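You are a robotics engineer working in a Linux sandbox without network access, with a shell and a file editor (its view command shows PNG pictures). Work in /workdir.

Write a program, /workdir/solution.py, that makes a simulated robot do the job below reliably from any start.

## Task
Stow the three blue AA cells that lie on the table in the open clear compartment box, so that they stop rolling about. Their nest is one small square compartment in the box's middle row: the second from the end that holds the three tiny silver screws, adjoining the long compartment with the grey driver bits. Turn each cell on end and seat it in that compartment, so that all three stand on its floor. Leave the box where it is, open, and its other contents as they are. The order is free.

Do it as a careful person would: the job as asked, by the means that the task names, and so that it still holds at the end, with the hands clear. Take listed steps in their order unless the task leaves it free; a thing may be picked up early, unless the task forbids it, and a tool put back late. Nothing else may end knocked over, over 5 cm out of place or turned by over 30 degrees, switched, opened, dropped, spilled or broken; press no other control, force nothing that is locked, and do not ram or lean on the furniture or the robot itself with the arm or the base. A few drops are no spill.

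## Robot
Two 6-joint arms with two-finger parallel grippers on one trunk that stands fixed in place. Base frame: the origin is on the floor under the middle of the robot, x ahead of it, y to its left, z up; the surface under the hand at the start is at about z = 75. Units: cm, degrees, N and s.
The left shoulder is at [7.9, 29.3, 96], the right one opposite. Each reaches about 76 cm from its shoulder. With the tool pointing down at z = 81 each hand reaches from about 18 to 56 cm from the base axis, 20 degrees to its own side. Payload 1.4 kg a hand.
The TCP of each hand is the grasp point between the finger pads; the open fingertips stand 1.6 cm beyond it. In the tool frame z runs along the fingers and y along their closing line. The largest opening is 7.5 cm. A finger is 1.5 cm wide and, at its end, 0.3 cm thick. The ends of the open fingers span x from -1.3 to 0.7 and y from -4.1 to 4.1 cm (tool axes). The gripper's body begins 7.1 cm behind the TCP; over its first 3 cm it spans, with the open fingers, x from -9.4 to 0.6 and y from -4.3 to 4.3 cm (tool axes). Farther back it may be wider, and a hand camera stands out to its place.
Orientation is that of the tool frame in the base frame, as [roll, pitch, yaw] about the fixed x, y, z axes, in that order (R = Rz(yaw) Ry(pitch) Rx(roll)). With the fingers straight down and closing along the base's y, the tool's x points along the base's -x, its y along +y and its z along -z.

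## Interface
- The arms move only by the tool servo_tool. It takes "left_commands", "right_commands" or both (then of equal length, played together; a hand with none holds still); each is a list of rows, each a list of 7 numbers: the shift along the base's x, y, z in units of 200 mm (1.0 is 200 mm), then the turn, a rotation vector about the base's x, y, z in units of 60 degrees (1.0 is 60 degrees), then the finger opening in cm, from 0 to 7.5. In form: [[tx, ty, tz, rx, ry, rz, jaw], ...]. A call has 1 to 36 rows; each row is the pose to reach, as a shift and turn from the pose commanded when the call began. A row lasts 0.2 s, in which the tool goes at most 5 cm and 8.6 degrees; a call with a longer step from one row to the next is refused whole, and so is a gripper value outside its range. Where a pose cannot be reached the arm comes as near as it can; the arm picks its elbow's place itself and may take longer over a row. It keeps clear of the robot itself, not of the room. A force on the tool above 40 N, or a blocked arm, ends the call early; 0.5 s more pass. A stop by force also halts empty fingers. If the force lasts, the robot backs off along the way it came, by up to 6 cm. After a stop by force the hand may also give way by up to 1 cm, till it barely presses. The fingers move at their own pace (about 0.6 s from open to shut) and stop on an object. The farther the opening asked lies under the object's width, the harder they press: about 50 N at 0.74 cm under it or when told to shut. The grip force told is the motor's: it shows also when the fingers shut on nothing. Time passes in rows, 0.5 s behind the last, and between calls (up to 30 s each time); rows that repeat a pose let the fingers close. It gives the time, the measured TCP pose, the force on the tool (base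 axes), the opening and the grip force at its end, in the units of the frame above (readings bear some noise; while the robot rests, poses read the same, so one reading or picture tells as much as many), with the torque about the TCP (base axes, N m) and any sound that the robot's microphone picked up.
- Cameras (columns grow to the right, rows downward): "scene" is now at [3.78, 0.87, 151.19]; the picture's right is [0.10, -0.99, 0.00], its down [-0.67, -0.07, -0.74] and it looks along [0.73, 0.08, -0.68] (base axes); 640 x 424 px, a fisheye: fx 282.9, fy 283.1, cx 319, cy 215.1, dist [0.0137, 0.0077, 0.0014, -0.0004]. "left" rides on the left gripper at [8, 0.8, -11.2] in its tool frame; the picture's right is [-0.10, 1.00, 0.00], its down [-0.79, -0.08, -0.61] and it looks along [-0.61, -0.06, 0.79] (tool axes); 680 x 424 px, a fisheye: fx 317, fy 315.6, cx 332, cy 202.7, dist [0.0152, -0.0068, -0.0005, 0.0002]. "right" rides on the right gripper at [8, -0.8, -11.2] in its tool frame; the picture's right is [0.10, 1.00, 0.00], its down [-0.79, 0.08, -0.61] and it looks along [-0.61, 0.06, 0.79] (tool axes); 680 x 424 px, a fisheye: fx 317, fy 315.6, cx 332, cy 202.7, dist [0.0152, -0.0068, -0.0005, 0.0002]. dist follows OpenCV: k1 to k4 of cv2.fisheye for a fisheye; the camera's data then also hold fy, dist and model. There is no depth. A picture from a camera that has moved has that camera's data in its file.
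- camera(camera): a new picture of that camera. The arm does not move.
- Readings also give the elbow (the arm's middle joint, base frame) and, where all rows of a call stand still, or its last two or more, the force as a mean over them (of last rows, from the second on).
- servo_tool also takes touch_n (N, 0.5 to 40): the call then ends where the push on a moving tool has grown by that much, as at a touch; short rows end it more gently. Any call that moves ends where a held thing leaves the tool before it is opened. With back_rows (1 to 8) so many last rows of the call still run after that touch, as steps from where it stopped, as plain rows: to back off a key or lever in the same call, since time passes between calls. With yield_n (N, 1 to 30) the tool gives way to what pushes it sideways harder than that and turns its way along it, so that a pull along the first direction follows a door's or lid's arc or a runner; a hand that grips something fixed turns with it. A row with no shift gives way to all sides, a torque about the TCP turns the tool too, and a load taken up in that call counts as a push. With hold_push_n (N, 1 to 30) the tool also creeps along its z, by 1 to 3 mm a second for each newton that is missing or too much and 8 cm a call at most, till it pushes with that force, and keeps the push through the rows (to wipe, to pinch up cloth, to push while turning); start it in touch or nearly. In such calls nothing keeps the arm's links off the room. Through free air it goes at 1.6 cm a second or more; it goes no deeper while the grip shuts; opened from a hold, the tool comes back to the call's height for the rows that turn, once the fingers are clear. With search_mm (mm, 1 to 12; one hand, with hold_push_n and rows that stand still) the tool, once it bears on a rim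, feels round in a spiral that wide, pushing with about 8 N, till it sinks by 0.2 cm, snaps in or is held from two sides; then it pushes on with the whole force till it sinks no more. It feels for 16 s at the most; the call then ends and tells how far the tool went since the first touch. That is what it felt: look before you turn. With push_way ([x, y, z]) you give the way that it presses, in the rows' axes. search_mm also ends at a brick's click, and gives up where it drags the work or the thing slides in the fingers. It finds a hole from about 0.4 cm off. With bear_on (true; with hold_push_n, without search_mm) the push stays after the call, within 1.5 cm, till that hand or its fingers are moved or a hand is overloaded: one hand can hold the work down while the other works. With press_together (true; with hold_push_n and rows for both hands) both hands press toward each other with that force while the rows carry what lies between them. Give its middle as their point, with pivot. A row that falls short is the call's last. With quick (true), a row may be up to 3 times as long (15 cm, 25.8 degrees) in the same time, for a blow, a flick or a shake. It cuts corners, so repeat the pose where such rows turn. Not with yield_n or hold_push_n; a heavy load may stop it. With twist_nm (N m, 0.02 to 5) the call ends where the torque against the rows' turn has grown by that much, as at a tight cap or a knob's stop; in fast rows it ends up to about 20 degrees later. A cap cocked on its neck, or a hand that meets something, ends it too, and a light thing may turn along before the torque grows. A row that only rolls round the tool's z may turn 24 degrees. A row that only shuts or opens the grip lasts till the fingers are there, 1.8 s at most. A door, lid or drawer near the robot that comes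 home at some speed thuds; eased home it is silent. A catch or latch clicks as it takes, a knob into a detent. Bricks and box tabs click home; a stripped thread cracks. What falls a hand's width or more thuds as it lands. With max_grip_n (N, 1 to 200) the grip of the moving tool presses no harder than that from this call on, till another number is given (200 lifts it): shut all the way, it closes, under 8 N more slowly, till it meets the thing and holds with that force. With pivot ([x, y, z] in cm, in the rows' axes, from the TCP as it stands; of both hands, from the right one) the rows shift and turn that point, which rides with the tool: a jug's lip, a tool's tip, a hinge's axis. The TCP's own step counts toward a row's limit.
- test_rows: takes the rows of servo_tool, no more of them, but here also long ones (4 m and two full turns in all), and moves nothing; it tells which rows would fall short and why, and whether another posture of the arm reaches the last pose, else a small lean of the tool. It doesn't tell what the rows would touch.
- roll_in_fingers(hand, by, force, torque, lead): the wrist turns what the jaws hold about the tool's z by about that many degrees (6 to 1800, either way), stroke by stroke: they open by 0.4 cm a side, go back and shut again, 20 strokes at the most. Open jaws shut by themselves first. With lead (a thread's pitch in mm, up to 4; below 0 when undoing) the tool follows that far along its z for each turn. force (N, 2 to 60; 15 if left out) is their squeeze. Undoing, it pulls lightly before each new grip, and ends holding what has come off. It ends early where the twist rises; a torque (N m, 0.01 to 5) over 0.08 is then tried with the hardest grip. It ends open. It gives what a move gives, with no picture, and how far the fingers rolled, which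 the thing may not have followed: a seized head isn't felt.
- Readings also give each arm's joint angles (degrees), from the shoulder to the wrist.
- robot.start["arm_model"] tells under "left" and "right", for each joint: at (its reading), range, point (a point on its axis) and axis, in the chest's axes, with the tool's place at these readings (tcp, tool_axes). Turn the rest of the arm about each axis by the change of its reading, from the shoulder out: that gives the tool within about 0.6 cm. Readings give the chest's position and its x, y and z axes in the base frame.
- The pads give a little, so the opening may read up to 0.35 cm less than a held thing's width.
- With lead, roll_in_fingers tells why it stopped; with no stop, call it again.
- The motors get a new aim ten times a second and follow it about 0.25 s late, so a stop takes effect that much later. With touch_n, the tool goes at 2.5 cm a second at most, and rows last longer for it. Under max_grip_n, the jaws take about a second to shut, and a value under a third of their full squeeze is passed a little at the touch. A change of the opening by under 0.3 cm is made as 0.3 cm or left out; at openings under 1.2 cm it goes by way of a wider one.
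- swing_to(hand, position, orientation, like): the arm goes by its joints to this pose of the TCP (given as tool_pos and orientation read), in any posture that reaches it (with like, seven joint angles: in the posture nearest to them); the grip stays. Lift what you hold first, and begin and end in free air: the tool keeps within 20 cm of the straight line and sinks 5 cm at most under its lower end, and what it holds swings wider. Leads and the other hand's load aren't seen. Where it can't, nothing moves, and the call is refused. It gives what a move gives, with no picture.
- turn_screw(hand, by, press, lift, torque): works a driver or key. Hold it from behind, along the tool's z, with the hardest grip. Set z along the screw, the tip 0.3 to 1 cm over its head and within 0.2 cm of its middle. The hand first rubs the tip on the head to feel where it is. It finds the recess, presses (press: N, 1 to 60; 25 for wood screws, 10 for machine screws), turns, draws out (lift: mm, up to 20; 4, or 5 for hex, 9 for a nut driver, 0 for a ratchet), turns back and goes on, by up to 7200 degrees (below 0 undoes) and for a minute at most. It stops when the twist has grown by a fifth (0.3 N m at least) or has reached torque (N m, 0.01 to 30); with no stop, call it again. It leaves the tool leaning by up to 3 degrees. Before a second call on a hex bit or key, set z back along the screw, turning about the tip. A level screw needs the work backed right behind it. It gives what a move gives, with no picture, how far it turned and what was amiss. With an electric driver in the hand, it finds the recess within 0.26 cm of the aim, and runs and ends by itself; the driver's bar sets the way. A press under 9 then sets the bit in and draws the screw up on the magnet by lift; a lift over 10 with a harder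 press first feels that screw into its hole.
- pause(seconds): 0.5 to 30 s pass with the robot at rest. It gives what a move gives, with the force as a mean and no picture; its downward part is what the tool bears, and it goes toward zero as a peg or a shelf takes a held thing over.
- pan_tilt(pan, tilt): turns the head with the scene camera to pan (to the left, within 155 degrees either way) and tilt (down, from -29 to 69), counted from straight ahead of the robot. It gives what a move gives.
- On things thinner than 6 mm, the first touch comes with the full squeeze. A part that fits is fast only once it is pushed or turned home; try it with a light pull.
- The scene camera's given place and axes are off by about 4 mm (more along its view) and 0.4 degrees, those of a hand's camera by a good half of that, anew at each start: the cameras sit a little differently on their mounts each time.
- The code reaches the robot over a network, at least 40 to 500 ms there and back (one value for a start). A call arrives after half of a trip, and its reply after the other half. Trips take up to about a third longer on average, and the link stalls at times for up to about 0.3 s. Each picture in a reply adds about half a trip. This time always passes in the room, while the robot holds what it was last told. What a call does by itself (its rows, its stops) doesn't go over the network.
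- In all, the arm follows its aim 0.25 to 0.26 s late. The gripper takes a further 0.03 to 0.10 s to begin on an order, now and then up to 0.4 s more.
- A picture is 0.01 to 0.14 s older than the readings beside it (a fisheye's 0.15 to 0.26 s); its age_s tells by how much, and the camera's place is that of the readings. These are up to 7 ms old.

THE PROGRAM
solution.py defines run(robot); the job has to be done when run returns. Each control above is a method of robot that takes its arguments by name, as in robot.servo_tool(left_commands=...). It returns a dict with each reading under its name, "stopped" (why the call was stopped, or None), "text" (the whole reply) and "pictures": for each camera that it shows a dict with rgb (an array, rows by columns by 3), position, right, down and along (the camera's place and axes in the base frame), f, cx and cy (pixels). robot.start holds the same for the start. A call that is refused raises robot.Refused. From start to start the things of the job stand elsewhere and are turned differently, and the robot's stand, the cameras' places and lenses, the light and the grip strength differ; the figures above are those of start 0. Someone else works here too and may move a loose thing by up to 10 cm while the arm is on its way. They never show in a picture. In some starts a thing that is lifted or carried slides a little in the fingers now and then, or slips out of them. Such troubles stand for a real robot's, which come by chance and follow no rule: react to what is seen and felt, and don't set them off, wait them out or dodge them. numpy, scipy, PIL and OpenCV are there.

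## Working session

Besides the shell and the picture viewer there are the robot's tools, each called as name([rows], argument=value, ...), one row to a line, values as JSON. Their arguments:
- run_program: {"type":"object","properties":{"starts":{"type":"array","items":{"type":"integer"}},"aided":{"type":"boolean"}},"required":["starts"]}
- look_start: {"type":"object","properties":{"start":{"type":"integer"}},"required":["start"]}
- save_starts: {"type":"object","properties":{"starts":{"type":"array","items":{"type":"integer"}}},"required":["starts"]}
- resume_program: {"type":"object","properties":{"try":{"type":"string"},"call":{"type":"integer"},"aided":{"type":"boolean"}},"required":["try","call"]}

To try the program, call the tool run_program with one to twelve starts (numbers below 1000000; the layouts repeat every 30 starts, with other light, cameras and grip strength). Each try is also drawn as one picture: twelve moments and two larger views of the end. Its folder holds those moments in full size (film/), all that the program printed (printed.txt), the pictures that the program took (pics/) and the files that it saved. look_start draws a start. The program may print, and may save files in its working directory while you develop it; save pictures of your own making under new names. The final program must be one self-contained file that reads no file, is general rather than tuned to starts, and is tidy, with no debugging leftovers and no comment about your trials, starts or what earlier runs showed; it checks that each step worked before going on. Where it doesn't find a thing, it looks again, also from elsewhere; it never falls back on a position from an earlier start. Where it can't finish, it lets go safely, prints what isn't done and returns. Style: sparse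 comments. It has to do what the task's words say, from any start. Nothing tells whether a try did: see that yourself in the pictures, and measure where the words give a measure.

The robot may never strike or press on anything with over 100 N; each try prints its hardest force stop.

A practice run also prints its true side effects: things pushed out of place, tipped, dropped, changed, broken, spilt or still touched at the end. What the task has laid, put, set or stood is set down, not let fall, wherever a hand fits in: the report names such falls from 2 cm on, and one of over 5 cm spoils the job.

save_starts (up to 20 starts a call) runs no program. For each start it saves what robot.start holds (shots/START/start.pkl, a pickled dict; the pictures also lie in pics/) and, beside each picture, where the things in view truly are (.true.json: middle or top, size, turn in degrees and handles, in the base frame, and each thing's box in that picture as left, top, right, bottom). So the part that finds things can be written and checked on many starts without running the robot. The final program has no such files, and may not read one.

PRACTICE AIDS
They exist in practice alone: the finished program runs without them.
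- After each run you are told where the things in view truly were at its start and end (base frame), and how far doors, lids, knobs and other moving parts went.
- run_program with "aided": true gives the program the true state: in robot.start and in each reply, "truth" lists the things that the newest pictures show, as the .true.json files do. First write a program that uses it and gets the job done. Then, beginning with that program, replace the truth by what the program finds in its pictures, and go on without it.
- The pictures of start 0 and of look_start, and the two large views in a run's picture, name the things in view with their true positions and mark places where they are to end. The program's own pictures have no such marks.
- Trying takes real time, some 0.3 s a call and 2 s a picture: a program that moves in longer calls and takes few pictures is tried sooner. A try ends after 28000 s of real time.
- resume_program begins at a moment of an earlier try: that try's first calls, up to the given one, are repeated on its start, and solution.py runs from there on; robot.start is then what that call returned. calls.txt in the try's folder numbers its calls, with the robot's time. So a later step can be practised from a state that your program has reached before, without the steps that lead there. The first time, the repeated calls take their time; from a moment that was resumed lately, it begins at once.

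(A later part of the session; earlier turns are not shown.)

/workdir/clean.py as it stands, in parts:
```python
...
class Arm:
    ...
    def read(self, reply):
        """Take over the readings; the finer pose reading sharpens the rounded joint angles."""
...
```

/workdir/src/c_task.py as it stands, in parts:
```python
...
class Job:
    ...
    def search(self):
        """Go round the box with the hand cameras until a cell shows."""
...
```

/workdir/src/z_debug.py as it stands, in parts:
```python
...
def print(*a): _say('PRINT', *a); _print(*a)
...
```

```bash
cd /workdir && cat > st.py <<'E'
import glob,sys,re,numpy as np,pickle
np.set_printoptions(suppress=True,precision=2,linewidth=200)
H=[];D=[];F=[];O=[];C=[]
num=lambda s:[float(x) for x in s.split()]
for d in sorted(sum([glob.glob(f'/workdir/runs/{a}*') for a in sys.argv[1:]],[])):
    try: T=open(d+'/dbg.txt').read().split('\n')
    except OSError: continue
    n=d.split('/')[-1];carry=None
    for l in T:
        m=re.search(r'held \[.*?\] d \[(.*?)\] tilt ([\d.-]+).* mis ([\d.]+)(?:.* err \[(.*?)\] yaw \S+ tilt (\S+))?',l)
        if m:
            H.append(num(m[1])+[float(m[3])]+(num(m[4])+[float(m[5])] if m[4] else [np.nan]*4))
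            if abs(H[-1][2])>.35 or abs(H[-1][7]-90)>4 or H[-1][3]>.3: print(n,l[:150])
        m=re.search(r'obs . off ([\d.]+).* lean (\d+) mis ([\d.]+) ev ([\d.]+)(?: err \[(.*?)\] yaw (\S+))?',l)
        if m:
            O.append([float(m[2]),float(m[3])]+(num(m[5]) if m[5] else [np.nan]*3))
            if float(m[1])>3.5 and not 10<float(m[1])<13.5 or O[-1][1]>.22 or np.hypot(*O[-1][2:4])>.6: print(n,l[:150])
        m=re.search(r'carry (.) .*tilt (\S+)',l)
        if m: carry=(m[1],float(m[2])<0)
        m=re.search(r'down \[(.*?)\]',l)
        if m: D.append(num(m[1])+[2 if carry is None else carry[1]]);carry=None
        m=re.search(r'creep \[(.*?)\] J3 (\d+)',l)
        if m: C.append(num(m[1])+[float(m[2])])
        if 'carry' in l and 'tilt -47' not in l and re.search(r'tilt -',l): print(n,l)
P=lambda A:np.nanpercentile(np.array(A,float),[0,5,50,95,100],axis=0)
print('held d,mis,err,tilt\n',P(H));O=np.array(O);print('obs lying\n',P(O[O[:,0]>45]),'\nstanding\n',P(O[O[:,0]<45]));D=np.array(D)
for k,nm in enumerate(('lay','stand','seat')): print(nm,P(D[D[:,3]==k][:,:3]).T.round(2).tolist())
if C: print('creep',P(C).T.round(2).tolist())
E
python3 st.py 018 019
```

```text
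018_start11 [234 394s] held [0.7  0.02 3.08] d [0.   0.02 0.06] tilt 19.3 loc [  1.22 -16.15  82.22] yaw 79 lean 1 mis 0.39 ev 0.0 err [ 0.12  0.25 -0.08] yaw 178
018_start4 [27 63s] obs r off 9.6 loc [ -9.14 -26.2   75.66] yaw -179 lean 90 mis 0.24 ev 2.6 err [ 0.36  0.4  -0.04] yaw -172.0 tilt 69
018_start5 [169 277s] obs l off 0.4 loc [-3.19 30.9  75.64] yaw 172 lean 90 mis 0.06 ev 4.6 err [ 0.51 -0.5  -0.06] yaw 173.0 tilt 0
018_start7 [189 347s] obs l off 0.3 loc [-11.65  32.3   75.64] yaw -140 lean 90 mis 0.07 ev 4.3 err [ 0.55 -0.4  -0.06] yaw -140.0 tilt 0
018_start7 [230 439s] obs r off 0.5 loc [  0.13 -19.02  77.48] yaw -180 lean 0 mis 0.26 ev 1.0 err [-0.17  0.58 -0.02] yaw 56.0 tilt 90
018_start9 [241 421s] obs r off 0.3 loc [  0.06 -19.07  77.48] yaw -180 lean 0 mis 0.31 ev 1.0 err [-0.14  0.63 -0.02] yaw 80.0 tilt 90
018_start9 [286 480s] obs r off 0.5 loc [  0.37 -19.52  77.49] yaw -180 lean 0 mis 0.27 ev 1.0 err [ 0.07  0.18 -0.01] yaw 69.0 tilt 90
018_start9 [288 485s] obs r off 0.5 loc [  0.09 -19.05  77.48] yaw -180 lean 0 mis 0.32 ev 1.0 err [-0.21  0.65 -0.02] yaw 69.0 tilt 90
019_start12 [116 200s] obs l off 5.8 loc [-9.68 24.81 75.66] yaw 93 lean 90 mis 0.11 ev 1.1 err [ 0.02 -0.39 -0.04] yaw 93.0 tilt 5
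019_start13 [251 447s] held [0.73 0.03 3.25] d [0.   0.03 0.07] tilt 19.0 loc [  1.09 -16.27  81.98] yaw 73 lean 1 mis 0.37 ev 0.0 err [-0.01  0.23 -0.02] yaw 177
019_start15 [200 297s] obs l off 9.3 loc [ 1.95 23.76 75.64] yaw 117 lean 90 mis 0.07 ev 2.3 err [ 0.05 -0.14 -0.06] yaw 117.0 tilt 53
019_start15 [251 391s] held [0.77 0.01 3.16] d [-0.01  0.01 -0.  ] tilt 19.6 loc [  1.13 -16.19  82.31] yaw 71 lean 0 mis 0.36 ev 0.0 err [0.03 0.31 0.01] yaw 125
019_start15 [255 396s] held [0.77 0.01 3.19] d [-0.01  0.01  0.03] tilt 19.0 loc [ 1.32 -5.96 83.33] yaw 98 lean 0 mis 0.32 ev 0.0 err [ 0.02  0.14 -0.07] yaw -12
019_start15 [260 400s] held [0.78 0.01 3.19] d [-0.01  0.01  0.03] tilt 19.2 loc [ 1.32 -5.61 83.47] yaw 58 lean 0 mis 0.31 ev 0.0 err [ 0.02  0.09 -0.03] yaw -10
019_start5 [182 286s] obs l off 0.4 loc [-3.17 30.93 75.65] yaw 172 lean 90 mis 0.06 ev 4.4 err [ 0.53 -0.47 -0.05] yaw 173.0 tilt 0
019_start9 [27 59s] obs r off 6.7 loc [  1.34 -22.18  75.65] yaw -161 lean 90 mis 0.05 ev 2.5 err [ 0.04  0.32 -0.05] yaw -161.0 tilt 147
held d,mis,err,tilt
 [[-0.12  0.   -0.21  0.05 -0.17 -0.02 -0.4  88.  ]
 [-0.1   0.   -0.17  0.08 -0.13  0.06 -0.32 89.  ]
 [-0.03  0.01  0.02  0.09  0.01  0.14 -0.02 90.  ]
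 [ 0.03  0.04  0.15  0.3   0.1   0.44  0.09 91.  ]
 [ 0.04  0.05  0.21  0.39  0.17  0.78  0.14 91.  ]]
obs lying
 [[90.    0.05 -0.2  -0.5  -0.09]
 [90.    0.06 -0.01 -0.37 -0.07]
 [90.    0.08  0.11 -0.03 -0.03]
 [90.    0.12  0.36  0.26 -0.01]
 [90.    0.24  0.55  0.4   0.  ]] 
standing
 [[ 0.    0.08 -0.21  0.13 -0.03]
 [ 0.    0.09 -0.17  0.14 -0.03]
 [ 0.    0.14  0.02  0.2  -0.01]
 [ 0.    0.27  0.11  0.57 -0.01]
 [ 0.    0.32  0.12  0.65  0.  ]]
lay [[-0.2, -0.17, 0.01, 0.23, 0.32], [-0.32, -0.18, 0.02, 0.15, 0.17], [-0.63, -0.35, -0.09, 0.05, 0.14]]
stand [[-0.03, 0.03, 0.12, 0.29, 0.45], [-0.13, -0.08, 0.01, 0.15, 0.19], [-0.45, -0.26, 0.16, 0.5, 1.25]]
seat [[-0.18, -0.06, 0.06, 0.19, 0.41], [-0.17, -0.12, 0.02, 0.16, 0.2], [-0.42, -0.13, 0.0, 0.1, 0.2]]
creep [[-0.22, -0.2, -0.04, 0.09, 0.11], [-0.11, -0.1, -0.02, 0.08, 0.13], [-0.13, -0.1, 0.02, 0.15, 0.16], [64.0, 64.0, 73.5, 89.6, 93.0]]
```

```bash
cd /workdir && ls && wc -l src/*.py && cat build.sh && cat src/a_vision.py
```

```text
build.sh
cal.py
calls.py
clean.py
kin.py
mkset.py
mont.py
pics
runs
set.pkl
shots
show.py
sm.py
solution.py
src
src_v15
st.py
start0
summ.py
t1.py
t10.py
t11.py
t12.py
t13.py
t14.py
t15.py
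t16.py
t17.py
t18.py
t19.py
t2.py
t20.py
t21.py
t22.py
t23.py
t24.py
t25.py
t26.py
t27.py
t28.py
t29.py
t3.py
t30.py
t31.py
t32.py
t33.py
t4.py
t5.py
t6.py
t7.py
t8.py
t9.py
vis0.py
vis1.py
vis2.py
  393 src/a_vision.py
  288 src/b_arm.py
  527 src/c_task.py
   79 src/z_debug.py
 1287 total
#!/bin/bash
cd /workdir; cat src/a_vision.py src/b_arm.py src/c_task.py > clean.py
if [ "$1" = clean ]; then cp clean.py solution.py; else cat clean.py src/z_debug.py > solution.py; fi
python3 -c "import solution"
"""Stand three AA cells in one compartment of a clear box.

A lying cell is brought round if need be, taken aslant, turned on end and stood on the table.
The right hand then takes it by its top and seats it. Both arms are calibrated on the box's rims.
"""
from contextlib import suppress
from functools import partial
from itertools import product

import cv2
import numpy as np
from scipy.optimize import least_squares
from scipy.spatial.transform import Rotation as Rot

UP = np.array([0.0, 0.0, 1.0])
TABLE = 75.0

# Cell: radius, half length, and the blue stretch along its axis (the plus end is positive).
RADIUS, HALF, BLUE = 0.71, 2.5, (-2.48, 1.4)
SHRINK = 0.6

# Box frame: origin under its middle, x towards the hinge, heights as in the base frame.
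RIM, DIVIDER, FLOOR = 78.9, 78.64, 75.2
BOX_HALF = np.array([9.1, 13.2])
NEST, NEST_HALF = np.array([1.2, -6.52]), np.array([2.04, 2.1])


def rot(degrees):
    return Rot.from_rotvec(degrees, degrees=True).as_matrix()


def turn(R):
    return Rot.from_matrix(R).as_rotvec(degrees=True)


def unit(v):
    return v / np.linalg.norm(v, axis=-1, keepdims=True)


def heading(yaw):
    return np.array([np.cos(np.radians(yaw)), np.sin(np.radians(yaw)), 0.0])


def bearing(v):
    return np.degrees(np.arctan2(v[1], v[0]))


def wrap(angle):
    return (angle + 180) % 360 - 180


def level(p, z):
    return np.array([p[0], p[1], z], float)


def apart(a, b):
    return np.hypot(a[0] - b[0], a[1] - b[1])


def sample(image, uv):
    return cv2.remap(image, uv[..., 0].astype(np.float32), uv[..., 1].astype(np.float32), cv2.INTER_LINEAR)


class View:
    """A fisheye picture with its camera's place p and axes R."""

    def __init__(self, picture):
        self.rgb = np.asarray(picture['rgb'], np.float32)
        self.p = np.array(picture['position'], float)
        self.R = Rot.from_matrix(np.array([picture[k] for k in ('right', 'down', 'along')]).T).as_matrix()
        self.f = np.array([picture['f'], picture['fy']])
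        self.c = np.array([picture['cx'], picture['cy']])
        self.k = np.r_[np.array(picture['dist'])[::-1], 1]
        self.size = np.array(self.rgb.shape[1::-1])
        self.gray = self.rgb.mean(2)
        self.hidden = np.zeros(self.gray.shape, np.uint8)
        bright = self.gray > np.percentile(self.gray, 75)
        self.white = np.median(self.rgb[bright], axis=0)
        r, _, b = np.moveaxis(cv2.GaussianBlur(self.rgb / self.white, (0, 0), 0.6), 2, 0)
        self.glare = cv2.dilate(((b > 1.3) & (r > 1)).astype(np.uint8), np.ones((3, 3)))
        self.blue = ((b - r) / (b + r + 0.25) * (1 - self.glare)).astype(np.float32)

    def project(self, points, p=None, R=None):
        X = (points - (self.p if p is None else p)) @ (self.R if R is None else R)
        r = np.hypot(X[..., 0], X[..., 1]) + 1e-9
        t = np.arctan2(r, X[..., 2])
        return X[..., :2] * (t * np.polyval(self.k, t * t) / r)[..., None] * self.f + self.c

    def rays(self, uv):
        m = (np.asarray(uv, float) - self.c) / self.f
        t = r = np.linalg.norm(m, axis=-1, keepdims=True) + 1e-9
        for _ in range(4):
            t = r / np.polyval(self.k, t * t)
        return np.concatenate([m * np.sin(t) / r, np.cos(t)], -1) @ self.R.T

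    def ground(self, uv, z):
        d = self.rays(uv)
        return self.p + d * (z - self.p[2]) / np.minimum(d[..., 2:], -1e-3)

    def inside(self, uv):
        return ((uv > 2) & (uv < self.size - 3)).all(-1)

    def curvature(self, sigma):
        """Second derivatives of the log brightness, blanked round dark things and the hand."""
        g = cv2.GaussianBlur(np.log(self.gray + 8), (0, 0), sigma)
        H = np.dstack([cv2.Sobel(g, -1, 2, 0, ksize=1), cv2.Sobel(g, -1, 1, 1, ksize=1) / 2,
                       cv2.Sobel(g, -1, 0, 2, ksize=1)])
        lit = (cv2.GaussianBlur(self.gray, (0, 0), 1) > 0.42 * self.white.mean()) > self.hidden
        return H * cv2.erode(lit.astype(np.uint8), np.ones((7, 7), np.uint8))[..., None] * sigma ** 2


def ridge(H, uv, normal):
    h, a, b = sample(H, uv), normal[..., 0], normal[..., 1]
    return -(h[..., 0] * a * a + h[..., 1] * a * b + h[..., 2] * b * b)


class Box:
    def __init__(self, x, y, yaw):
        self.p, self.yaw, self.R = np.array([x, y, 0.0]), yaw, rot(UP * yaw)

    def world(self, points):
        return np.asarray(points, float) @ self.R.T + self.p

    def local(self, points):
        return (np.asarray(points, float) - self.p) @ self.R

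    def gap(self, points):
        """Level distance from the walls, negative inside."""
        d = np.abs(self.local(points)[..., :2]) - BOX_HALF
        return np.linalg.norm(np.maximum(d, 0), axis=-1) + np.minimum(d.max(-1), 0)

    def rims(self):
        """Points and directions along the top edges of walls and dividers."""
        rows = [(x, y, RIM if x < -8 else DIVIDER, 0, 1, 0)
                for x in (-8.43, -0.917, 3.317, 6.776) for y in np.arange(-12.8, 13, 0.4)]
        rows += [(x, y, DIVIDER, 1, 0, 0) for y in 4.347 * np.arange(-2, 3) for x in np.arange(-8.1, 6.7, 0.4)]
        rows += [(x, y, RIM, 1, 0, 0) for y in (-13.11, 13.11) for x in np.arange(-8.1, 9, 0.4)]
        rows = np.array(rows)
        return self.world(rows[:, :3]), rows[:, 3:] @ self.R.T


def across(view, points, directions, p=None, R=None):
    uv = view.project(points, p, R)
    t = unit(view.project(points + 0.05 * directions, p, R) - uv)
    return uv, np.stack([-t[..., 1], t[..., 0]], -1)


def find_box(view):
    """Search the table for a grey rectangle with a grid, cables at its back and hardware at its front."""
    step = 0.25
    x, y = np.meshgrid(np.arange(-14, 14.1, step), np.arange(-17, 17.1, step), indexing='ij')
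    shade = 0.16 * ((x > -10.7) & (x < 8.7) & (abs(y) < 13.2))
    shade += 0.25 * ((abs(x - 6.3) < 1.1) & (y > -12.5) & (y < 7.6)) + 0.13 * ((abs(x + 7.4) < 1.1) & (abs(y - 2.3) < 9.6))
    shade -= 0.12 * ((abs(x + 0.8) < 7.6) & (abs(y) < 9) & (abs((y + 2.17) % 4.347 - 2.17) < 0.2))
    axis = np.arange(-45, 45, step)
    grid = np.stack(np.meshgrid(axis, axis, DIVIDER, indexing='ij'), -1)[:, :, 0]

    def band_pass(image, valid):
        image, valid = (image * valid).astype(np.float32), valid.astype(np.float32)
        mean = cv2.GaussianBlur(image, (0, 0), 14) / (cv2.GaussianBlur(valid, (0, 0), 14) + 1e-3)
        return cv2.GaussianBlur(np.clip(image - mean, -0.25, 0.15) * valid, (0, 0), 1)

    pattern = band_pass(-shade, np.ones_like(shade))
    pattern -= pattern.mean()

    def best_at(yaw):
        frame = Box(60, 0, yaw)
        top = sample(view.gray, view.project(frame.world(grid))) / view.white.mean()
        dark = cv2.morphologyEx((top < 0.5).astype(np.uint8), cv2.MORPH_OPEN, np.ones((11, 11)))
        top = band_pass(np.log(top + 0.02), 1 - cv2.dilate(dark, np.ones((9, 9))))
        score = cv2.matchTemplate(top, pattern, cv2.TM_CCOEFF_NORMED) * np.sqrt(
            np.clip(cv2.matchTemplate(top, pattern, cv2.TM_CCORR) / (pattern ** 2).sum(), 0, 0.7) / 0.7)
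        at = np.array(np.unravel_index(score.argmax(), score.shape)) * step - [31, 28]
        return score.max(), *frame.world([*at, 0])[:2], yaw

    rough = max(best_at(yaw) for yaw in range(-42, 43, 3))[-1]
    score, *pose = max(best_at(rough + d) for d in np.arange(-2, 2.1, 0.5))
    return Box(*pose), score


def pixel_jacobian(view, points, p, R):
    uv = view.project(points, p, R)
    return np.stack([view.project(points, p + e[:3], rot(e[3:]) @ R) - uv for e in np.eye(6) * 1e-3], -1) * 1e3


def locate_camera(view, box, cov):
    """Fit the camera's pose to the box's rims, within cov of the view's own. Returns the share that matches, p, R, information."""
    points, directions = box.rims()
    uv, normal = across(view, points, directions)
    seen = np.flatnonzero(view.inside(uv))[::2]
    if len(seen) < 30:
        return 0.0, view.p, view.R, None
    fine, coarse = view.curvature(1.3), view.curvature(2.0)
    uv, normal, root = uv[seen], normal[seen], np.linalg.cholesky(cov)
    J = pixel_jacobian(view, points[seen], view.p, view.R) @ root
    _, gain, axes = np.linalg.svd(np.einsum('pi,pij->pj', normal, J) / np.sqrt(len(seen)), full_matrices=False)

    def merit(Z):
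        moved = uv + (Z @ J.reshape(-1, 6).T).reshape(len(Z), -1, 2)
        return np.clip(ridge(coarse, moved, normal), -0.01, 0.03).sum(1) - 0.02 * (Z ** 2).sum(1)

    rng = np.random.default_rng(0)
    Z = rng.normal(size=(int(np.clip(300 * gain[0], 600, 12000)), 6)) * 1.2
    value = merit(Z)
    for step, keep in ((2.5, 200), (2, 100), (1.5, 60), (1.2, 40), (1, 30), (0.7, 30)):
        Z = Z[np.argsort(-value)[:keep]]
        trial = Z[:, None] + (rng.normal(size=(keep, 30, 6)) * np.minimum(step / gain / 1.5, 0.7)) @ axes
        trial[:, 0] = Z
        values = merit(trial.reshape(-1, 6)).reshape(keep, -1)
        Z, value = trial[np.arange(keep), values.argmax(1)], values.max(1)
    seeds = []
    for z in Z[np.argsort(-value)]:
        if all(np.linalg.norm(gain * (axes @ (z - other))) > 2.5 for other in seeds):
            seeds.append(z)

    def refine(x):
        p, R, prior = view.p + x[:3], rot(x[3:]) @ view.R, 0.3 * np.linalg.inv(cov)
        for width in (5, 4, 3, 2, 2):
            uv, normal = across(view, points, directions, p, R)
            s = np.arange(-width, width + 0.01, 0.25)
            profile = ridge(fine, uv[:, None] + s[:, None] * normal[:, None], normal[:, None])
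            j = (profile * np.exp(-0.5 * (s / width) ** 2)).argmax(1)
            peak = profile[np.arange(len(j)), j]
            weight = trust = np.clip(peak / 0.03, 0, 1) * (peak > 0.006) * (np.abs(s[j]) < width)
            A = np.einsum('pi,pij->pj', normal, pixel_jacobian(view, points, p, R))
            for _ in range(4):
                N = A.T @ (A * weight[:, None])
                x = np.linalg.solve(N + prior, A.T @ (weight * s[j]) + prior @ np.r_[view.p - p, turn(view.R @ R.T)])
                weight = trust / (1 + ((s[j] - A @ x) / (0.4 * width)) ** 2) ** 2
            p, R = p + x[:3], rot(x[3:]) @ R
        uv, normal = across(view, points, directions, p, R)
        response = np.clip(ridge(fine, uv[None], normal), -0.01, 0.04) / 0.04
        return response.sum(), np.count_nonzero(response), p, R, N / 0.3 ** 2

    fits = [refine(root @ z) for z in seeds[:4]]
    p, R = max(fits, key=lambda fit: fit[0])[2:4]
    if cov[1, 1] > 0.5:
        fits += [refine(np.r_[p - view.p + side * box.R[:, 1], turn(R @ view.R.T)]) for side in (-4.347, 4.347)]
    total, count, p, R, information = max(fits, key=lambda fit: fit[0])
    return total / max(count, 250), p, R, information


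def fingertip(view, guess):
    """Pixel of a dark fingertip that points up the picture, near the guess."""
    u, v = np.round(guess).astype(int)
    patch = cv2.resize(view.gray[v - 25:v + 45, u - 30:u + 30], None, fx=4, fy=4, interpolation=cv2.INTER_CUBIC)
    dark, light = np.percentile(patch[-60:], 25), np.median(patch[:100])
    mask = cv2.morphologyEx((patch < 0.55 * dark + 0.45 * light).astype(np.uint8), cv2.MORPH_OPEN, np.ones((5, 5)))
    labels = cv2.connectedComponents(mask)[1]
    if light < 2 * dark or not labels[-1].any():
        return np.array([np.nan, np.nan])
    rows, cols = np.nonzero(labels == np.bincount(labels[-1][labels[-1] > 0]).argmax())
    return np.array([cols[rows < rows.min() + 20].mean(), rows.min() - 0.5]) / 4 - 0.375 + [u - 30, v - 25]


class Cell:
    """Middle p, axis a towards the plus end, and how badly the picture fitted."""

    def __init__(self, p, a=UP, misfit=0.0):
        self.p, self.a, self.misfit = np.array(p, float), unit(np.array(a, float)), misfit
        self.evidence, self.seen_by, self.doubted = 0.0, None, False

    @property
    def lean(self):
        return np.degrees(np.arccos(min(1, abs(self.a[2]))))

    def spine(self):
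        return self.p + np.linspace(-2, 2, 5)[:, None] * self.a


def blue_blobs(view, distance, strength=0.2, smallest=0.5):
    """Pixels of each blue patch that could be part of a cell at about that distance."""
    scale = view.f[0] / distance
    peak = cv2.dilate(cv2.GaussianBlur(view.blue, (0, 0), 0.07 * scale), np.ones((int(5 * scale) | 1,) * 2))
    mask = ((view.blue > 0.45 * np.minimum(peak, 0.5)) & (peak > strength)).astype(np.uint8)
    mask = cv2.morphologyEx(mask, cv2.MORPH_OPEN, np.ones((int(0.12 * scale) | 1,) * 2))
    mask = cv2.morphologyEx(mask, cv2.MORPH_CLOSE, np.ones((int(1.1 * scale) | 1,) * 2))
    count, labels, stats, _ = cv2.connectedComponentsWithStats(mask)
    return [np.argwhere(labels == i)[:, ::-1] for i in range(1, count) if smallest < stats[i, 4] / scale ** 2 < 30]


def render(view, rays, cells, shrink=0.0):
    """Soft masks along the given rays: the cells' blue and their whole outline."""
    blue = outline = np.zeros(len(rays))
    for cell in sorted(cells, key=lambda c: -np.linalg.norm(c.p - view.p)):
        offset = view.p - cell.p
        pixel = np.linalg.norm(offset) / view.f[0]
        cos, side = rays @ cell.a, np.cross(rays, cell.a)
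        sin = np.linalg.norm(side, axis=1) + 1e-6
        miss = np.abs(side @ offset) / sin
        closest = (offset @ cell.a - (rays @ offset) * cos) / sin ** 2
        chord = cos / sin * np.sqrt(np.maximum(RADIUS ** 2 - miss ** 2, 0))

        def soft(*margins):
            return np.prod([0.5 + 0.5 * np.tanh(m / pixel - shrink) for m in margins], axis=0)

        hit = closest - chord
        whole = soft(RADIUS - miss, (HALF + np.abs(chord) - np.abs(closest)) * sin)
        blue = blue * (1 - whole) + soft(RADIUS - miss, (hit - BLUE[0]) * sin, (BLUE[1] - hit) * sin)
        outline = np.maximum(outline, whole)
    return blue, outline


def window(view, cells, margin):
    """Rows, columns and rays round the cells, and how blue each pixel is next to the bluest there."""
    uv = view.project(np.vstack([cell.spine() for cell in cells]))
    reach = (RADIUS + margin) * view.f[0] / np.linalg.norm(cells[0].p - view.p)
    low = np.clip(uv.min(0) - reach, 0, view.size - 2).astype(int)
    high = np.clip(uv.max(0) + reach, low + 2, view.size).astype(int)
    uv = np.stack(np.meshgrid(np.arange(low[0], high[0]), np.arange(low[1], high[1])), -1).reshape(-1, 2)
    blue = view.blue[uv[:, 1], uv[:, 0]]
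    peak = np.clip(np.percentile(blue, 97), 0.25, 0.5)
    return uv[:, 1], uv[:, 0], view.rays(uv), np.clip(blue / peak / 0.3 - 1, 0, 1)


def fit_cells(view, build, spread, margin=1.2):
    """Fit cells = build(x) to the blue of the picture; x is expected within spread of zero."""
    first = build(np.zeros(len(spread)))
    rows, cols, rays, seen = window(view, first, margin)
    clear = 1 - view.glare[rows, cols]
    # Print and highlights leave holes within a patch's outline.
    holes = np.zeros_like(view.glare)
    for blob in blue_blobs(view, np.linalg.norm(first[0].p - view.p)):
        cv2.fillConvexPoly(holes, cv2.convexHull(blob.astype(np.int32)), 1)
    missing = 1 - 0.85 * holes[rows, cols]

    def mismatch(z):
        blue = render(view, rays, build(z[:-1] * spread), SHRINK + 0.3 * z[-1])[0]
        return np.where(blue > seen, missing, 1) * (blue - seen) * clear

    def residual(z):
        error = mismatch(z)
        return np.r_[error / np.sqrt(1 + (error / 0.7) ** 2), 1.5 * z]

    z = least_squares(residual, np.zeros(len(spread) + 1), method='lm', max_nfev=40 * len(spread), ftol=1e-4).x
    cells, error = build(z[:-1] * spread), np.abs(mismatch(z))
    for cell in cells:
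        cell.misfit = render(view, rays, [cell], -6)[1] @ error / (render(view, rays, [cell])[0] @ clear + 1)
    return cells


def shows(view, cell):
    """Whether the blue of the picture is where this cell would have it."""
    _, _, rays, seen = window(view, [cell], 1.0)
    near, around = (render(view, rays, [cell], -margin)[1] @ seen for margin in (5, 20))
    return near > max(0.08 * render(view, rays, [cell])[0].sum(), 0.75 * around)


def band_evidence(view, cell):
    """Positive if the silver band shows at the cell's plus end rather than at the other."""
    other = Cell(cell.p + sum(BLUE) * cell.a, -cell.a)
    rows, cols, rays, _ = window(view, [cell, other], 1.0)
    g = np.log(view.gray + 20)
    texture = np.abs(cv2.GaussianBlur(g, (0, 0), 0.9) - cv2.GaussianBlur(g, (0, 0), 2.0))[rows, cols]
    energy = []
    for one, two in ((cell, other), (other, cell)):
        only = render(view, rays, [one], -1)[1] * (1 - render(view, rays, [two], -5)[1])
        energy.append((only * texture).sum() / (only.sum() + 1e-6) + 1e-3)
    return np.log(energy[0] / energy[1]), other


def read_cell(view, blob):
    """The lying and the standing cell on the table that best explain a blue patch."""
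    spot = view.ground(blob, TABLE + RADIUS)
    middle = spot.mean(0)
    yaw = bearing(np.linalg.svd(spot[:, :2] - middle[:2], full_matrices=False)[2][0])
    lying = Cell(middle - sum(BLUE) / 2 * heading(yaw), heading(yaw))
    for _ in range(2):
        first = lying
        lying = fit_cells(view, lambda x: [Cell(level(first.p, middle[2]) + x[:3], rot(UP * x[3]) @ first.a)],
                          np.array([1, 1, 0.1, 20]))[0]
        evidence, flipped = band_evidence(view, lying)
        if evidence > 0:
            break
        flipped.misfit, lying = lying.misfit, flipped
    lying.evidence = abs(evidence)
    middle = level(view.ground(blob, TABLE + HALF + sum(BLUE) / 2).mean(0), TABLE + HALF)
    standing = fit_cells(view, lambda x: [Cell(middle + x)], np.array([1, 1, 0.05]))[0]
    return lying, standing


def find_top(view, spot, reach):
    """Where within reach of a spot the outline of a standing cell's top shows best, and how well."""
    colour = cv2.GaussianBlur(np.log(view.rgb + 20), (0, 0), 0.8)
    axis = np.arange(-reach, reach + 0.01, 0.04)
    places = spot + np.stack(np.meshgrid(axis, axis, 0), -1).reshape(-1, 1, 3)
    ring = np.array([heading(bearing(view.p - spot) + a) for a in range(0, 360, 10)])
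    front = ring[np.r_[:8, -7:0]]
    points = np.vstack([RADIUS * ring + (HALF - 0.1) * UP, RADIUS * front + BLUE[1] * UP])
    uv, normal = across(view, places + points, np.cross(UP, np.vstack([ring, front])))
    edge = np.abs(sample(colour, uv + 0.7 * normal) - sample(colour, uv - 0.7 * normal)).max(-1)
    score = np.minimum(edge / 0.12, 1).mean(1)
    return places[score.argmax(), 0], score.max()
```

```bash
cd /workdir && cat src/b_arm.py
```

```text
class Trouble(Exception):
    """A step did not work out."""


def tool(yaw, tilt):
    """Hand axes: jaws close level, fingers lean forward along yaw by tilt, the camera is behind."""
    return Rot.from_euler('ZY', [yaw, 180 - tilt], degrees=True).as_matrix()


def spread_about(lever, cm, degrees):
    """Covariance of a camera pose that is unsure by a shift and by a turn about a point at -lever."""
    M = np.eye(6)
    M[:3, 3:] = np.radians(np.cross(np.eye(3), lever).T)
    return M @ np.diag([cm ** 2] * 3 + [degrees ** 2] * 3) @ M.T


TIP = np.array([0.6, 0.0, 1.6])
FINGER = np.array([(0.6, 0, 1.6), (0.6, 0.3, 1.6), (0.6, 0.8, -1.2), (0.6, 1.8, -4), (0.6, 3, -6.5), (0.6, 0, -6.5),
                   (-1.3, 0, 1.0), (-3, 0, -1.2), (-8, 0, -6.5)])
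JOINTS = [0, 1, 3, 4, 5, 6]
WIDE = 7.5
# The servo is unsteady with the elbow nearly straight.
ELBOW = (38, 152)

# Per joint, in degrees: backlash, error not worth a correction, and lead needed against friction.
PLAY = np.array([0.17, 0, 0, 0.04, 0.09, 0.03])
SLACK = np.array([0.04, 0.06, 0.08, 0.1, 0.15, 0.25])
LEAD_UP = np.array([0.2, 0.55, 0.3, 0.15, 0.4, 0.35]) + PLAY
LEAD_DOWN = np.array([0.2, 0.8, 0.3, 0.25, 0.35, 0.3]) + PLAY

# Error model: joint offsets, joint sag, base shift, base turn, camera turn.
ERROR_MEAN = np.r_[np.zeros(6), 0, 0.2, 0.7, 1.3, 1.3, 0, np.zeros(9)]
ERROR_SPREAD = np.r_[1.5, 2, 2, 3.5, 3.5, 3.5, 0.01, 0.5, 0.5, 0.6, 0.8, 0.01, 1.5, 1.5, 0.8, 0.4, 1.2, 1.2, [0.25] * 3]


class Arm:
    def __init__(self, robot, name):
        self.robot, self.name, self.side = robot, name, 1 if name == 'left' else -1
        start = robot.start
        model, chest, origin = start['arm_model'][name], np.array(start['chest axes']).T, start['chest position']
        self.zero, self.limits = np.array(model['at'])[JOINTS], np.array(model['range'])[JOINTS]
        self.points = np.array(model['point'])[JOINTS] @ chest.T + origin
        self.axes = unit(np.array(model['axis'])[JOINTS] @ chest.T)
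        self.tcp = chest @ model['tcp'] + origin, Rot.from_matrix(chest @ np.array(model['tool_axes']).T).as_matrix()
        self.shoulder = self.points[0]
        self.error, self.fixes, self.tips = ERROR_MEAN.copy(), [], []
        self.motor, self.play, self.command, self.jaw = self.zero, np.zeros(6), self.zero, WIDE
        self.read(start)
        view, (p, R) = View(start['pictures'][name]), self.chain(self.motor)[:2]
        self.mount, self.mount_R = (view.p - p) @ R, R.T @ view.R
        self.mount_shift, self.trail = np.zeros(3), []

    def chain(self, q):
        """Nominal TCP pose, joint axes and joint points."""
        R, t, axes, points = np.eye(3), np.zeros(3), np.zeros((6, 3)), np.zeros((6, 3))
        for i, step in enumerate(rot(self.axes * (q - self.zero)[:, None])):
            axes[i], points[i] = R @ self.axes[i], R @ self.points[i] + t
            t, R = t + R @ (self.points[i] - step @ self.points[i]), R @ step
        return R @ self.tcp[0] + t, R @ self.tcp[1], axes, points

    def load(self, q):
        p, _, axes, points = self.chain(q)
        return (np.cross((points[5] + p) / 2 - points, -UP) * axes).sum(1) / 40

    def pose(self, q=None):
        """The TCP's true pose as far as the error model knows it."""
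        q = (self.q if q is None else q) + self.error[:6]
        p, R = self.chain(q + self.error[6:12] * self.load(q))[:2]
        base = rot(self.error[15:18])
        return self.shoulder + self.error[12:15] + base @ (p - self.shoulder), base @ R

    def camera_pose(self, q):
        p, R = self.pose(q)
        skew = rot(self.error[18:])
        return p + R @ (TIP + skew @ (self.mount + self.mount_shift - TIP)), R @ skew @ self.mount_R

    def solve(self, p, R, seed=None, margin=2.5):
        """Joint angles for a true pose, or None."""
        base = rot(self.error[15:18])
        p, R = self.shoulder + (p - self.shoulder - self.error[12:15]) @ base, base.T @ R
        q = (self.zero if seed is None else seed) + self.error[:6]
        for _ in range(30):
            at, axes_now, axes, points = self.chain(q)
            miss = np.r_[p - at, np.radians(20 * turn(R @ axes_now.T))]
            if np.linalg.norm(miss) < 0.005:
                q = q - self.error[6:12] * self.load(q - self.error[6:12] * self.load(q)) - self.error[:6]
                free = min((q - self.limits[:, 0]).min(), (self.limits[:, 1] - q).min(), q[2] - ELBOW[0], ELBOW[1] - q[2])
                return q if free > margin else None
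            J = np.vstack([np.cross(axes, at - points).T, 20 * axes.T])
            step = np.degrees(np.linalg.solve(J.T @ J + 0.3 * np.eye(6), J.T @ miss))
            q = np.clip(q + step * min(1, 25 / np.abs(step).max()), self.limits[:, 0] - 8, self.limits[:, 1] + 8)
        return None

    def read(self, reply):
        """Take over the readings; the finer pose reading sharpens the rounded joint angles."""
        q = np.array(reply[self.name + '_joint angles'])[JOINTS]
        p, R, axes, points = self.chain(q)
        told = Rot.from_euler('xyz', reply[self.name + '_orientation'], degrees=True).as_matrix()
        A = np.vstack([np.radians(np.cross(axes, p - points).T) * 7, axes.T, np.eye(6)])
        q = q + np.linalg.lstsq(A, np.r_[(reply[self.name + '_tool_pos'] - p) * 7, turn(told @ R.T), np.zeros(6)], rcond=None)[0]
        self.play = np.clip(self.play - (q - self.motor), -PLAY, PLAY)
        self.motor, self.q, self.opening = q, q + self.play, reply[self.name + '_opening']

    def stride(self, a, b):
        """How many rows the step between two joint poses needs."""
        (p0, R0), (p1, R1) = self.chain(a)[:2], self.chain(b)[:2]
        return max(np.linalg.norm(p1 - p0) / 4.5, np.linalg.norm(turn(R1 @ R0.T)) / 8, np.abs(b - a).max() / 8)

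    def send(self, commands):
        steps = []
        for a, b in zip([self.command] + commands, commands):
            steps += list(np.linspace(a, b, int(self.stride(a, b)) + 2)[1:])
        for first in range(0, len(steps), 36):
            batch, (p0, R0) = steps[first:first + 36], self.chain(self.command)[:2]
            poses = [self.chain(q)[:2] for q in batch]
            rows = [np.r_[(p - p0) / 20, turn(R @ R0.T) / 60, self.jaw].tolist() for p, R in poses]
            reply = self.robot.servo_tool(**{self.name + '_commands': rows})
            self.read(reply)
            self.command = batch[-1]
            if reply['stopped'] or 'out of reach' in reply['text']:
                self.command = self.motor
                raise Trouble(f"the {self.name} arm stopped: {reply['stopped'] or 'out of reach'}")

    def follow(self, path, rest=0, slack=SLACK):
        """Run through joint poses, leading each joint by its friction."""
        at, command, commands = self.q, self.command, []
        for q in path:
            step = q - at
            command = np.where(step > slack, np.maximum(q + LEAD_UP, command + 0.6 * step),
                               np.where(step < -slack, np.minimum(q - LEAD_DOWN, command + 0.6 * step), command))
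            command = np.clip(command, q - LEAD_DOWN - 1, q + LEAD_UP + 1)
            at = np.where(np.abs(step) > slack, q, at)
            commands.append(command)
        self.trail += path
        self.send(commands + commands[-1:] * rest)

    def settle(self, q, within, at_most=0.5):
        for _ in range(3):
            if np.linalg.norm(self.pose()[0] - self.pose(q)[0]) < within:
                return
            self.follow([q])
        miss = np.linalg.norm(self.pose()[0] - self.pose(q)[0])
        if miss > within + 0.1:
            self.relax()
        if miss > at_most:
            raise Trouble(f'something is in the way of the {self.name} hand')

    def relax(self):
        self.send([self.motor + (LEAD_UP - LEAD_DOWN) / 2])

    def line(self, p, R, step=2.5, start=None):
        """Joint poses along a straight line, or None."""
        q = self.q if start is None else start
        (p0, R0), path = self.pose(q), []
        angle = turn(R @ R0.T)
        count = int(max(np.linalg.norm(p - p0) / step, np.linalg.norm(angle) / min(2 * step, 5))) + 1
        for t in np.arange(1, count + 1) / count:
            q = self.solve(p0 + t * (p - p0), rot(t * angle) @ R0, q, margin=1)
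            if q is None:
                return None
            path.append(q)
        return path

    def sweep(self, start, end):
        """Joint poses along a joint-space line."""
        probes = np.linspace(start, end, 5)
        return list(np.linspace(start, end, int(5.5 * max(map(self.stride, probes, probes[1:]))) + 2)[1:])

    def move(self, p, R, step=2.5, within=None):
        path = self.line(p, R, step)
        if path is None:
            raise Trouble(f'the {self.name} arm cannot reach {np.round(p, 1)}')
        self.follow(path)
        if within:
            self.settle(path[-1], within)

    def rise(self, height, step=1.5):
        """Go up, and also inwards where the reach ends."""
        p, R = self.pose()
        for inwards in (0, 0.3, 0.8, 1.5):
            path = self.line(p + height * (UP + inwards * unit(level(self.shoulder - p, 0))), R, step)
            if path:
                return self.follow(path)
        raise Trouble(f'the {self.name} arm cannot rise')

    def creep(self, p, R):
        """Go to a pose in short steps; False as soon as the hand is held off its line."""
        path = self.line(p, R, 0.55)
        for q in path or []:
            for allowed in (0.3, 0.35, 0.45):
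                self.follow([q])
                if np.linalg.norm(self.pose()[0] - self.pose(q)[0]) < allowed:
                    break
            else:
                return False
        return path is not None

    def touch_down(self, p, R):
        """Lower to about p until the hand is held up, then take the pressure off."""
        for height in (0.9, 0.5, *np.arange(0.2, -1.2, -0.25)):
            path = self.line(p + height * UP, R, step=0.4)
            if path is None:
                break
            self.follow(path, slack=SLACK * ([1, 1, 1, 1, 1, 1] if height > 0.4 else [3, 1, 1, 1, 3, 3]))
            if height < 0.8 and self.pose()[0][2] - p[2] - height > 0.33:
                self.relax()
                return self.pose()[0][2] - p[2]
        raise Trouble('nothing was felt under the cell')

    def grip(self, opening):
        self.jaw = opening
        self.send([self.command] * 2)
        self.trail = [self.q]

    def holding(self):
        return self.jaw == 0 and self.opening > 0.9

    def swing(self, q):
        """Go by the joints; this also makes the commanded pose known again."""
        p, R = self.chain(q)[:2]
        self.read(self.robot.swing_to(hand=self.name, position=p.tolist(), like=np.insert(q, 2, 0).tolist(),
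                                      orientation=Rot.from_matrix(R).as_euler('xyz', degrees=True).tolist()))
        self.command = q

    def look(self):
        """A hand picture, taken at rest, with the camera's pose as the error model has it."""
        p0, R0, axes, points = self.chain(self.motor)
        last = p0 + R0 @ self.mount
        for _ in range(4):
            view = View(self.robot.camera(camera=self.name)['pictures'][self.name])
            if np.linalg.norm(view.p - last) < 0.25:
                break
            last = view.p
        R = view.R @ self.mount_R.T
        J = np.vstack([np.radians(np.cross(axes, p0 - points).T) * 7, axes.T, 0.3 * np.eye(6)])
        shift = np.r_[(view.p - R @ self.mount - p0) * 7, turn(R @ R0.T), np.zeros(6)]
        self.motor = self.motor + np.linalg.lstsq(J, shift, rcond=None)[0]
        view.q = self.q = self.motor + self.play
        for side in (1, -1):
            finger = (FINGER + [0, self.opening / 2, 0]) * [1, side, 1]
            outline = view.project(finger, self.mount + self.mount_shift, self.mount_R)
            cv2.fillConvexPoly(view.hidden, cv2.convexHull(outline.astype(np.int32)), 1)
        view.p, view.R = self.camera_pose(view.q)
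        return view

    def note_fingertips(self, view):
        """Place the camera on the hand by where it sees the open fingertips."""
        view.p, view.R = self.mount, self.mount_R
        tips = TIP + np.outer([-1, 1], [0, self.opening / 2 + 0.11, 0])
        off_ray = [np.eye(3) - np.outer(d, d) for d in view.rays([fingertip(view, uv) for uv in view.project(tips)])]
        A, b = np.vstack(off_ray), np.concatenate([M @ (tip - self.mount) for M, tip in zip(off_ray, tips)])
        if np.isfinite(A).all():
            shift = np.linalg.lstsq(A, b, rcond=None)[0]
            if np.linalg.norm(A @ shift - b) < 0.06 and np.linalg.norm(shift) < 1.3:
                self.tips.append(shift)
                self.mount_shift = np.median(self.tips, axis=0)
        view.p, view.R = self.camera_pose(view.q)

    def sight(self, view, box, cm, degrees):
        """The camera's pose as the box's rims give it: (q, p, R, information, score)."""
        view.p, view.R = self.camera_pose(view.q)
        score, p, R, information = locate_camera(view, box, spread_about(view.p - self.pose(view.q)[0], cm, degrees))
        return view.q, p, R, information, score

    def calibrate(self, trust_last=False):
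        """Fit the error model to all fixes; the last one may be made to hold exactly."""
        for doubt in (30, 10, 4, 2.5, 2.5) if not trust_last else (2.5, 2.5):
            N, b = np.diag(ERROR_SPREAD ** -2), (ERROR_MEAN - self.error) / ERROR_SPREAD ** 2
            for fix in self.fixes:
                q, p, R, information, _ = fix
                at, axes_now = self.camera_pose(q)
                tcp, hand, axes, points = self.chain(q + self.error[:6])

                def turning(directions, about):
                    return np.vstack([np.radians(np.cross(directions, at - about).T), directions.T])

                joints = turning(axes, points)
                J = np.hstack([joints, joints * self.load(q + self.error[:6]), np.eye(6, 3),
                               turning(np.eye(3), self.shoulder), turning(hand.T, tcp + hand @ TIP)])
                exact = trust_last and fix is self.fixes[-1]
                noise = np.diag([0.07 ** 2] * 3 + [0.15 ** 2] * 3) * (0.01 if exact else 1)
                W = np.linalg.inv(np.linalg.inv(information + 1e-3 * np.eye(6)) + noise)
                miss = np.r_[p - at, turn(R @ axes_now.T)]
                W = W if exact else W / (1 + miss @ W @ miss / (6 * doubt ** 2)) ** 2
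                N, b = N + J.T @ W @ J, b + J.T @ W @ miss
            self.error = self.error + np.linalg.solve(N, b)
```

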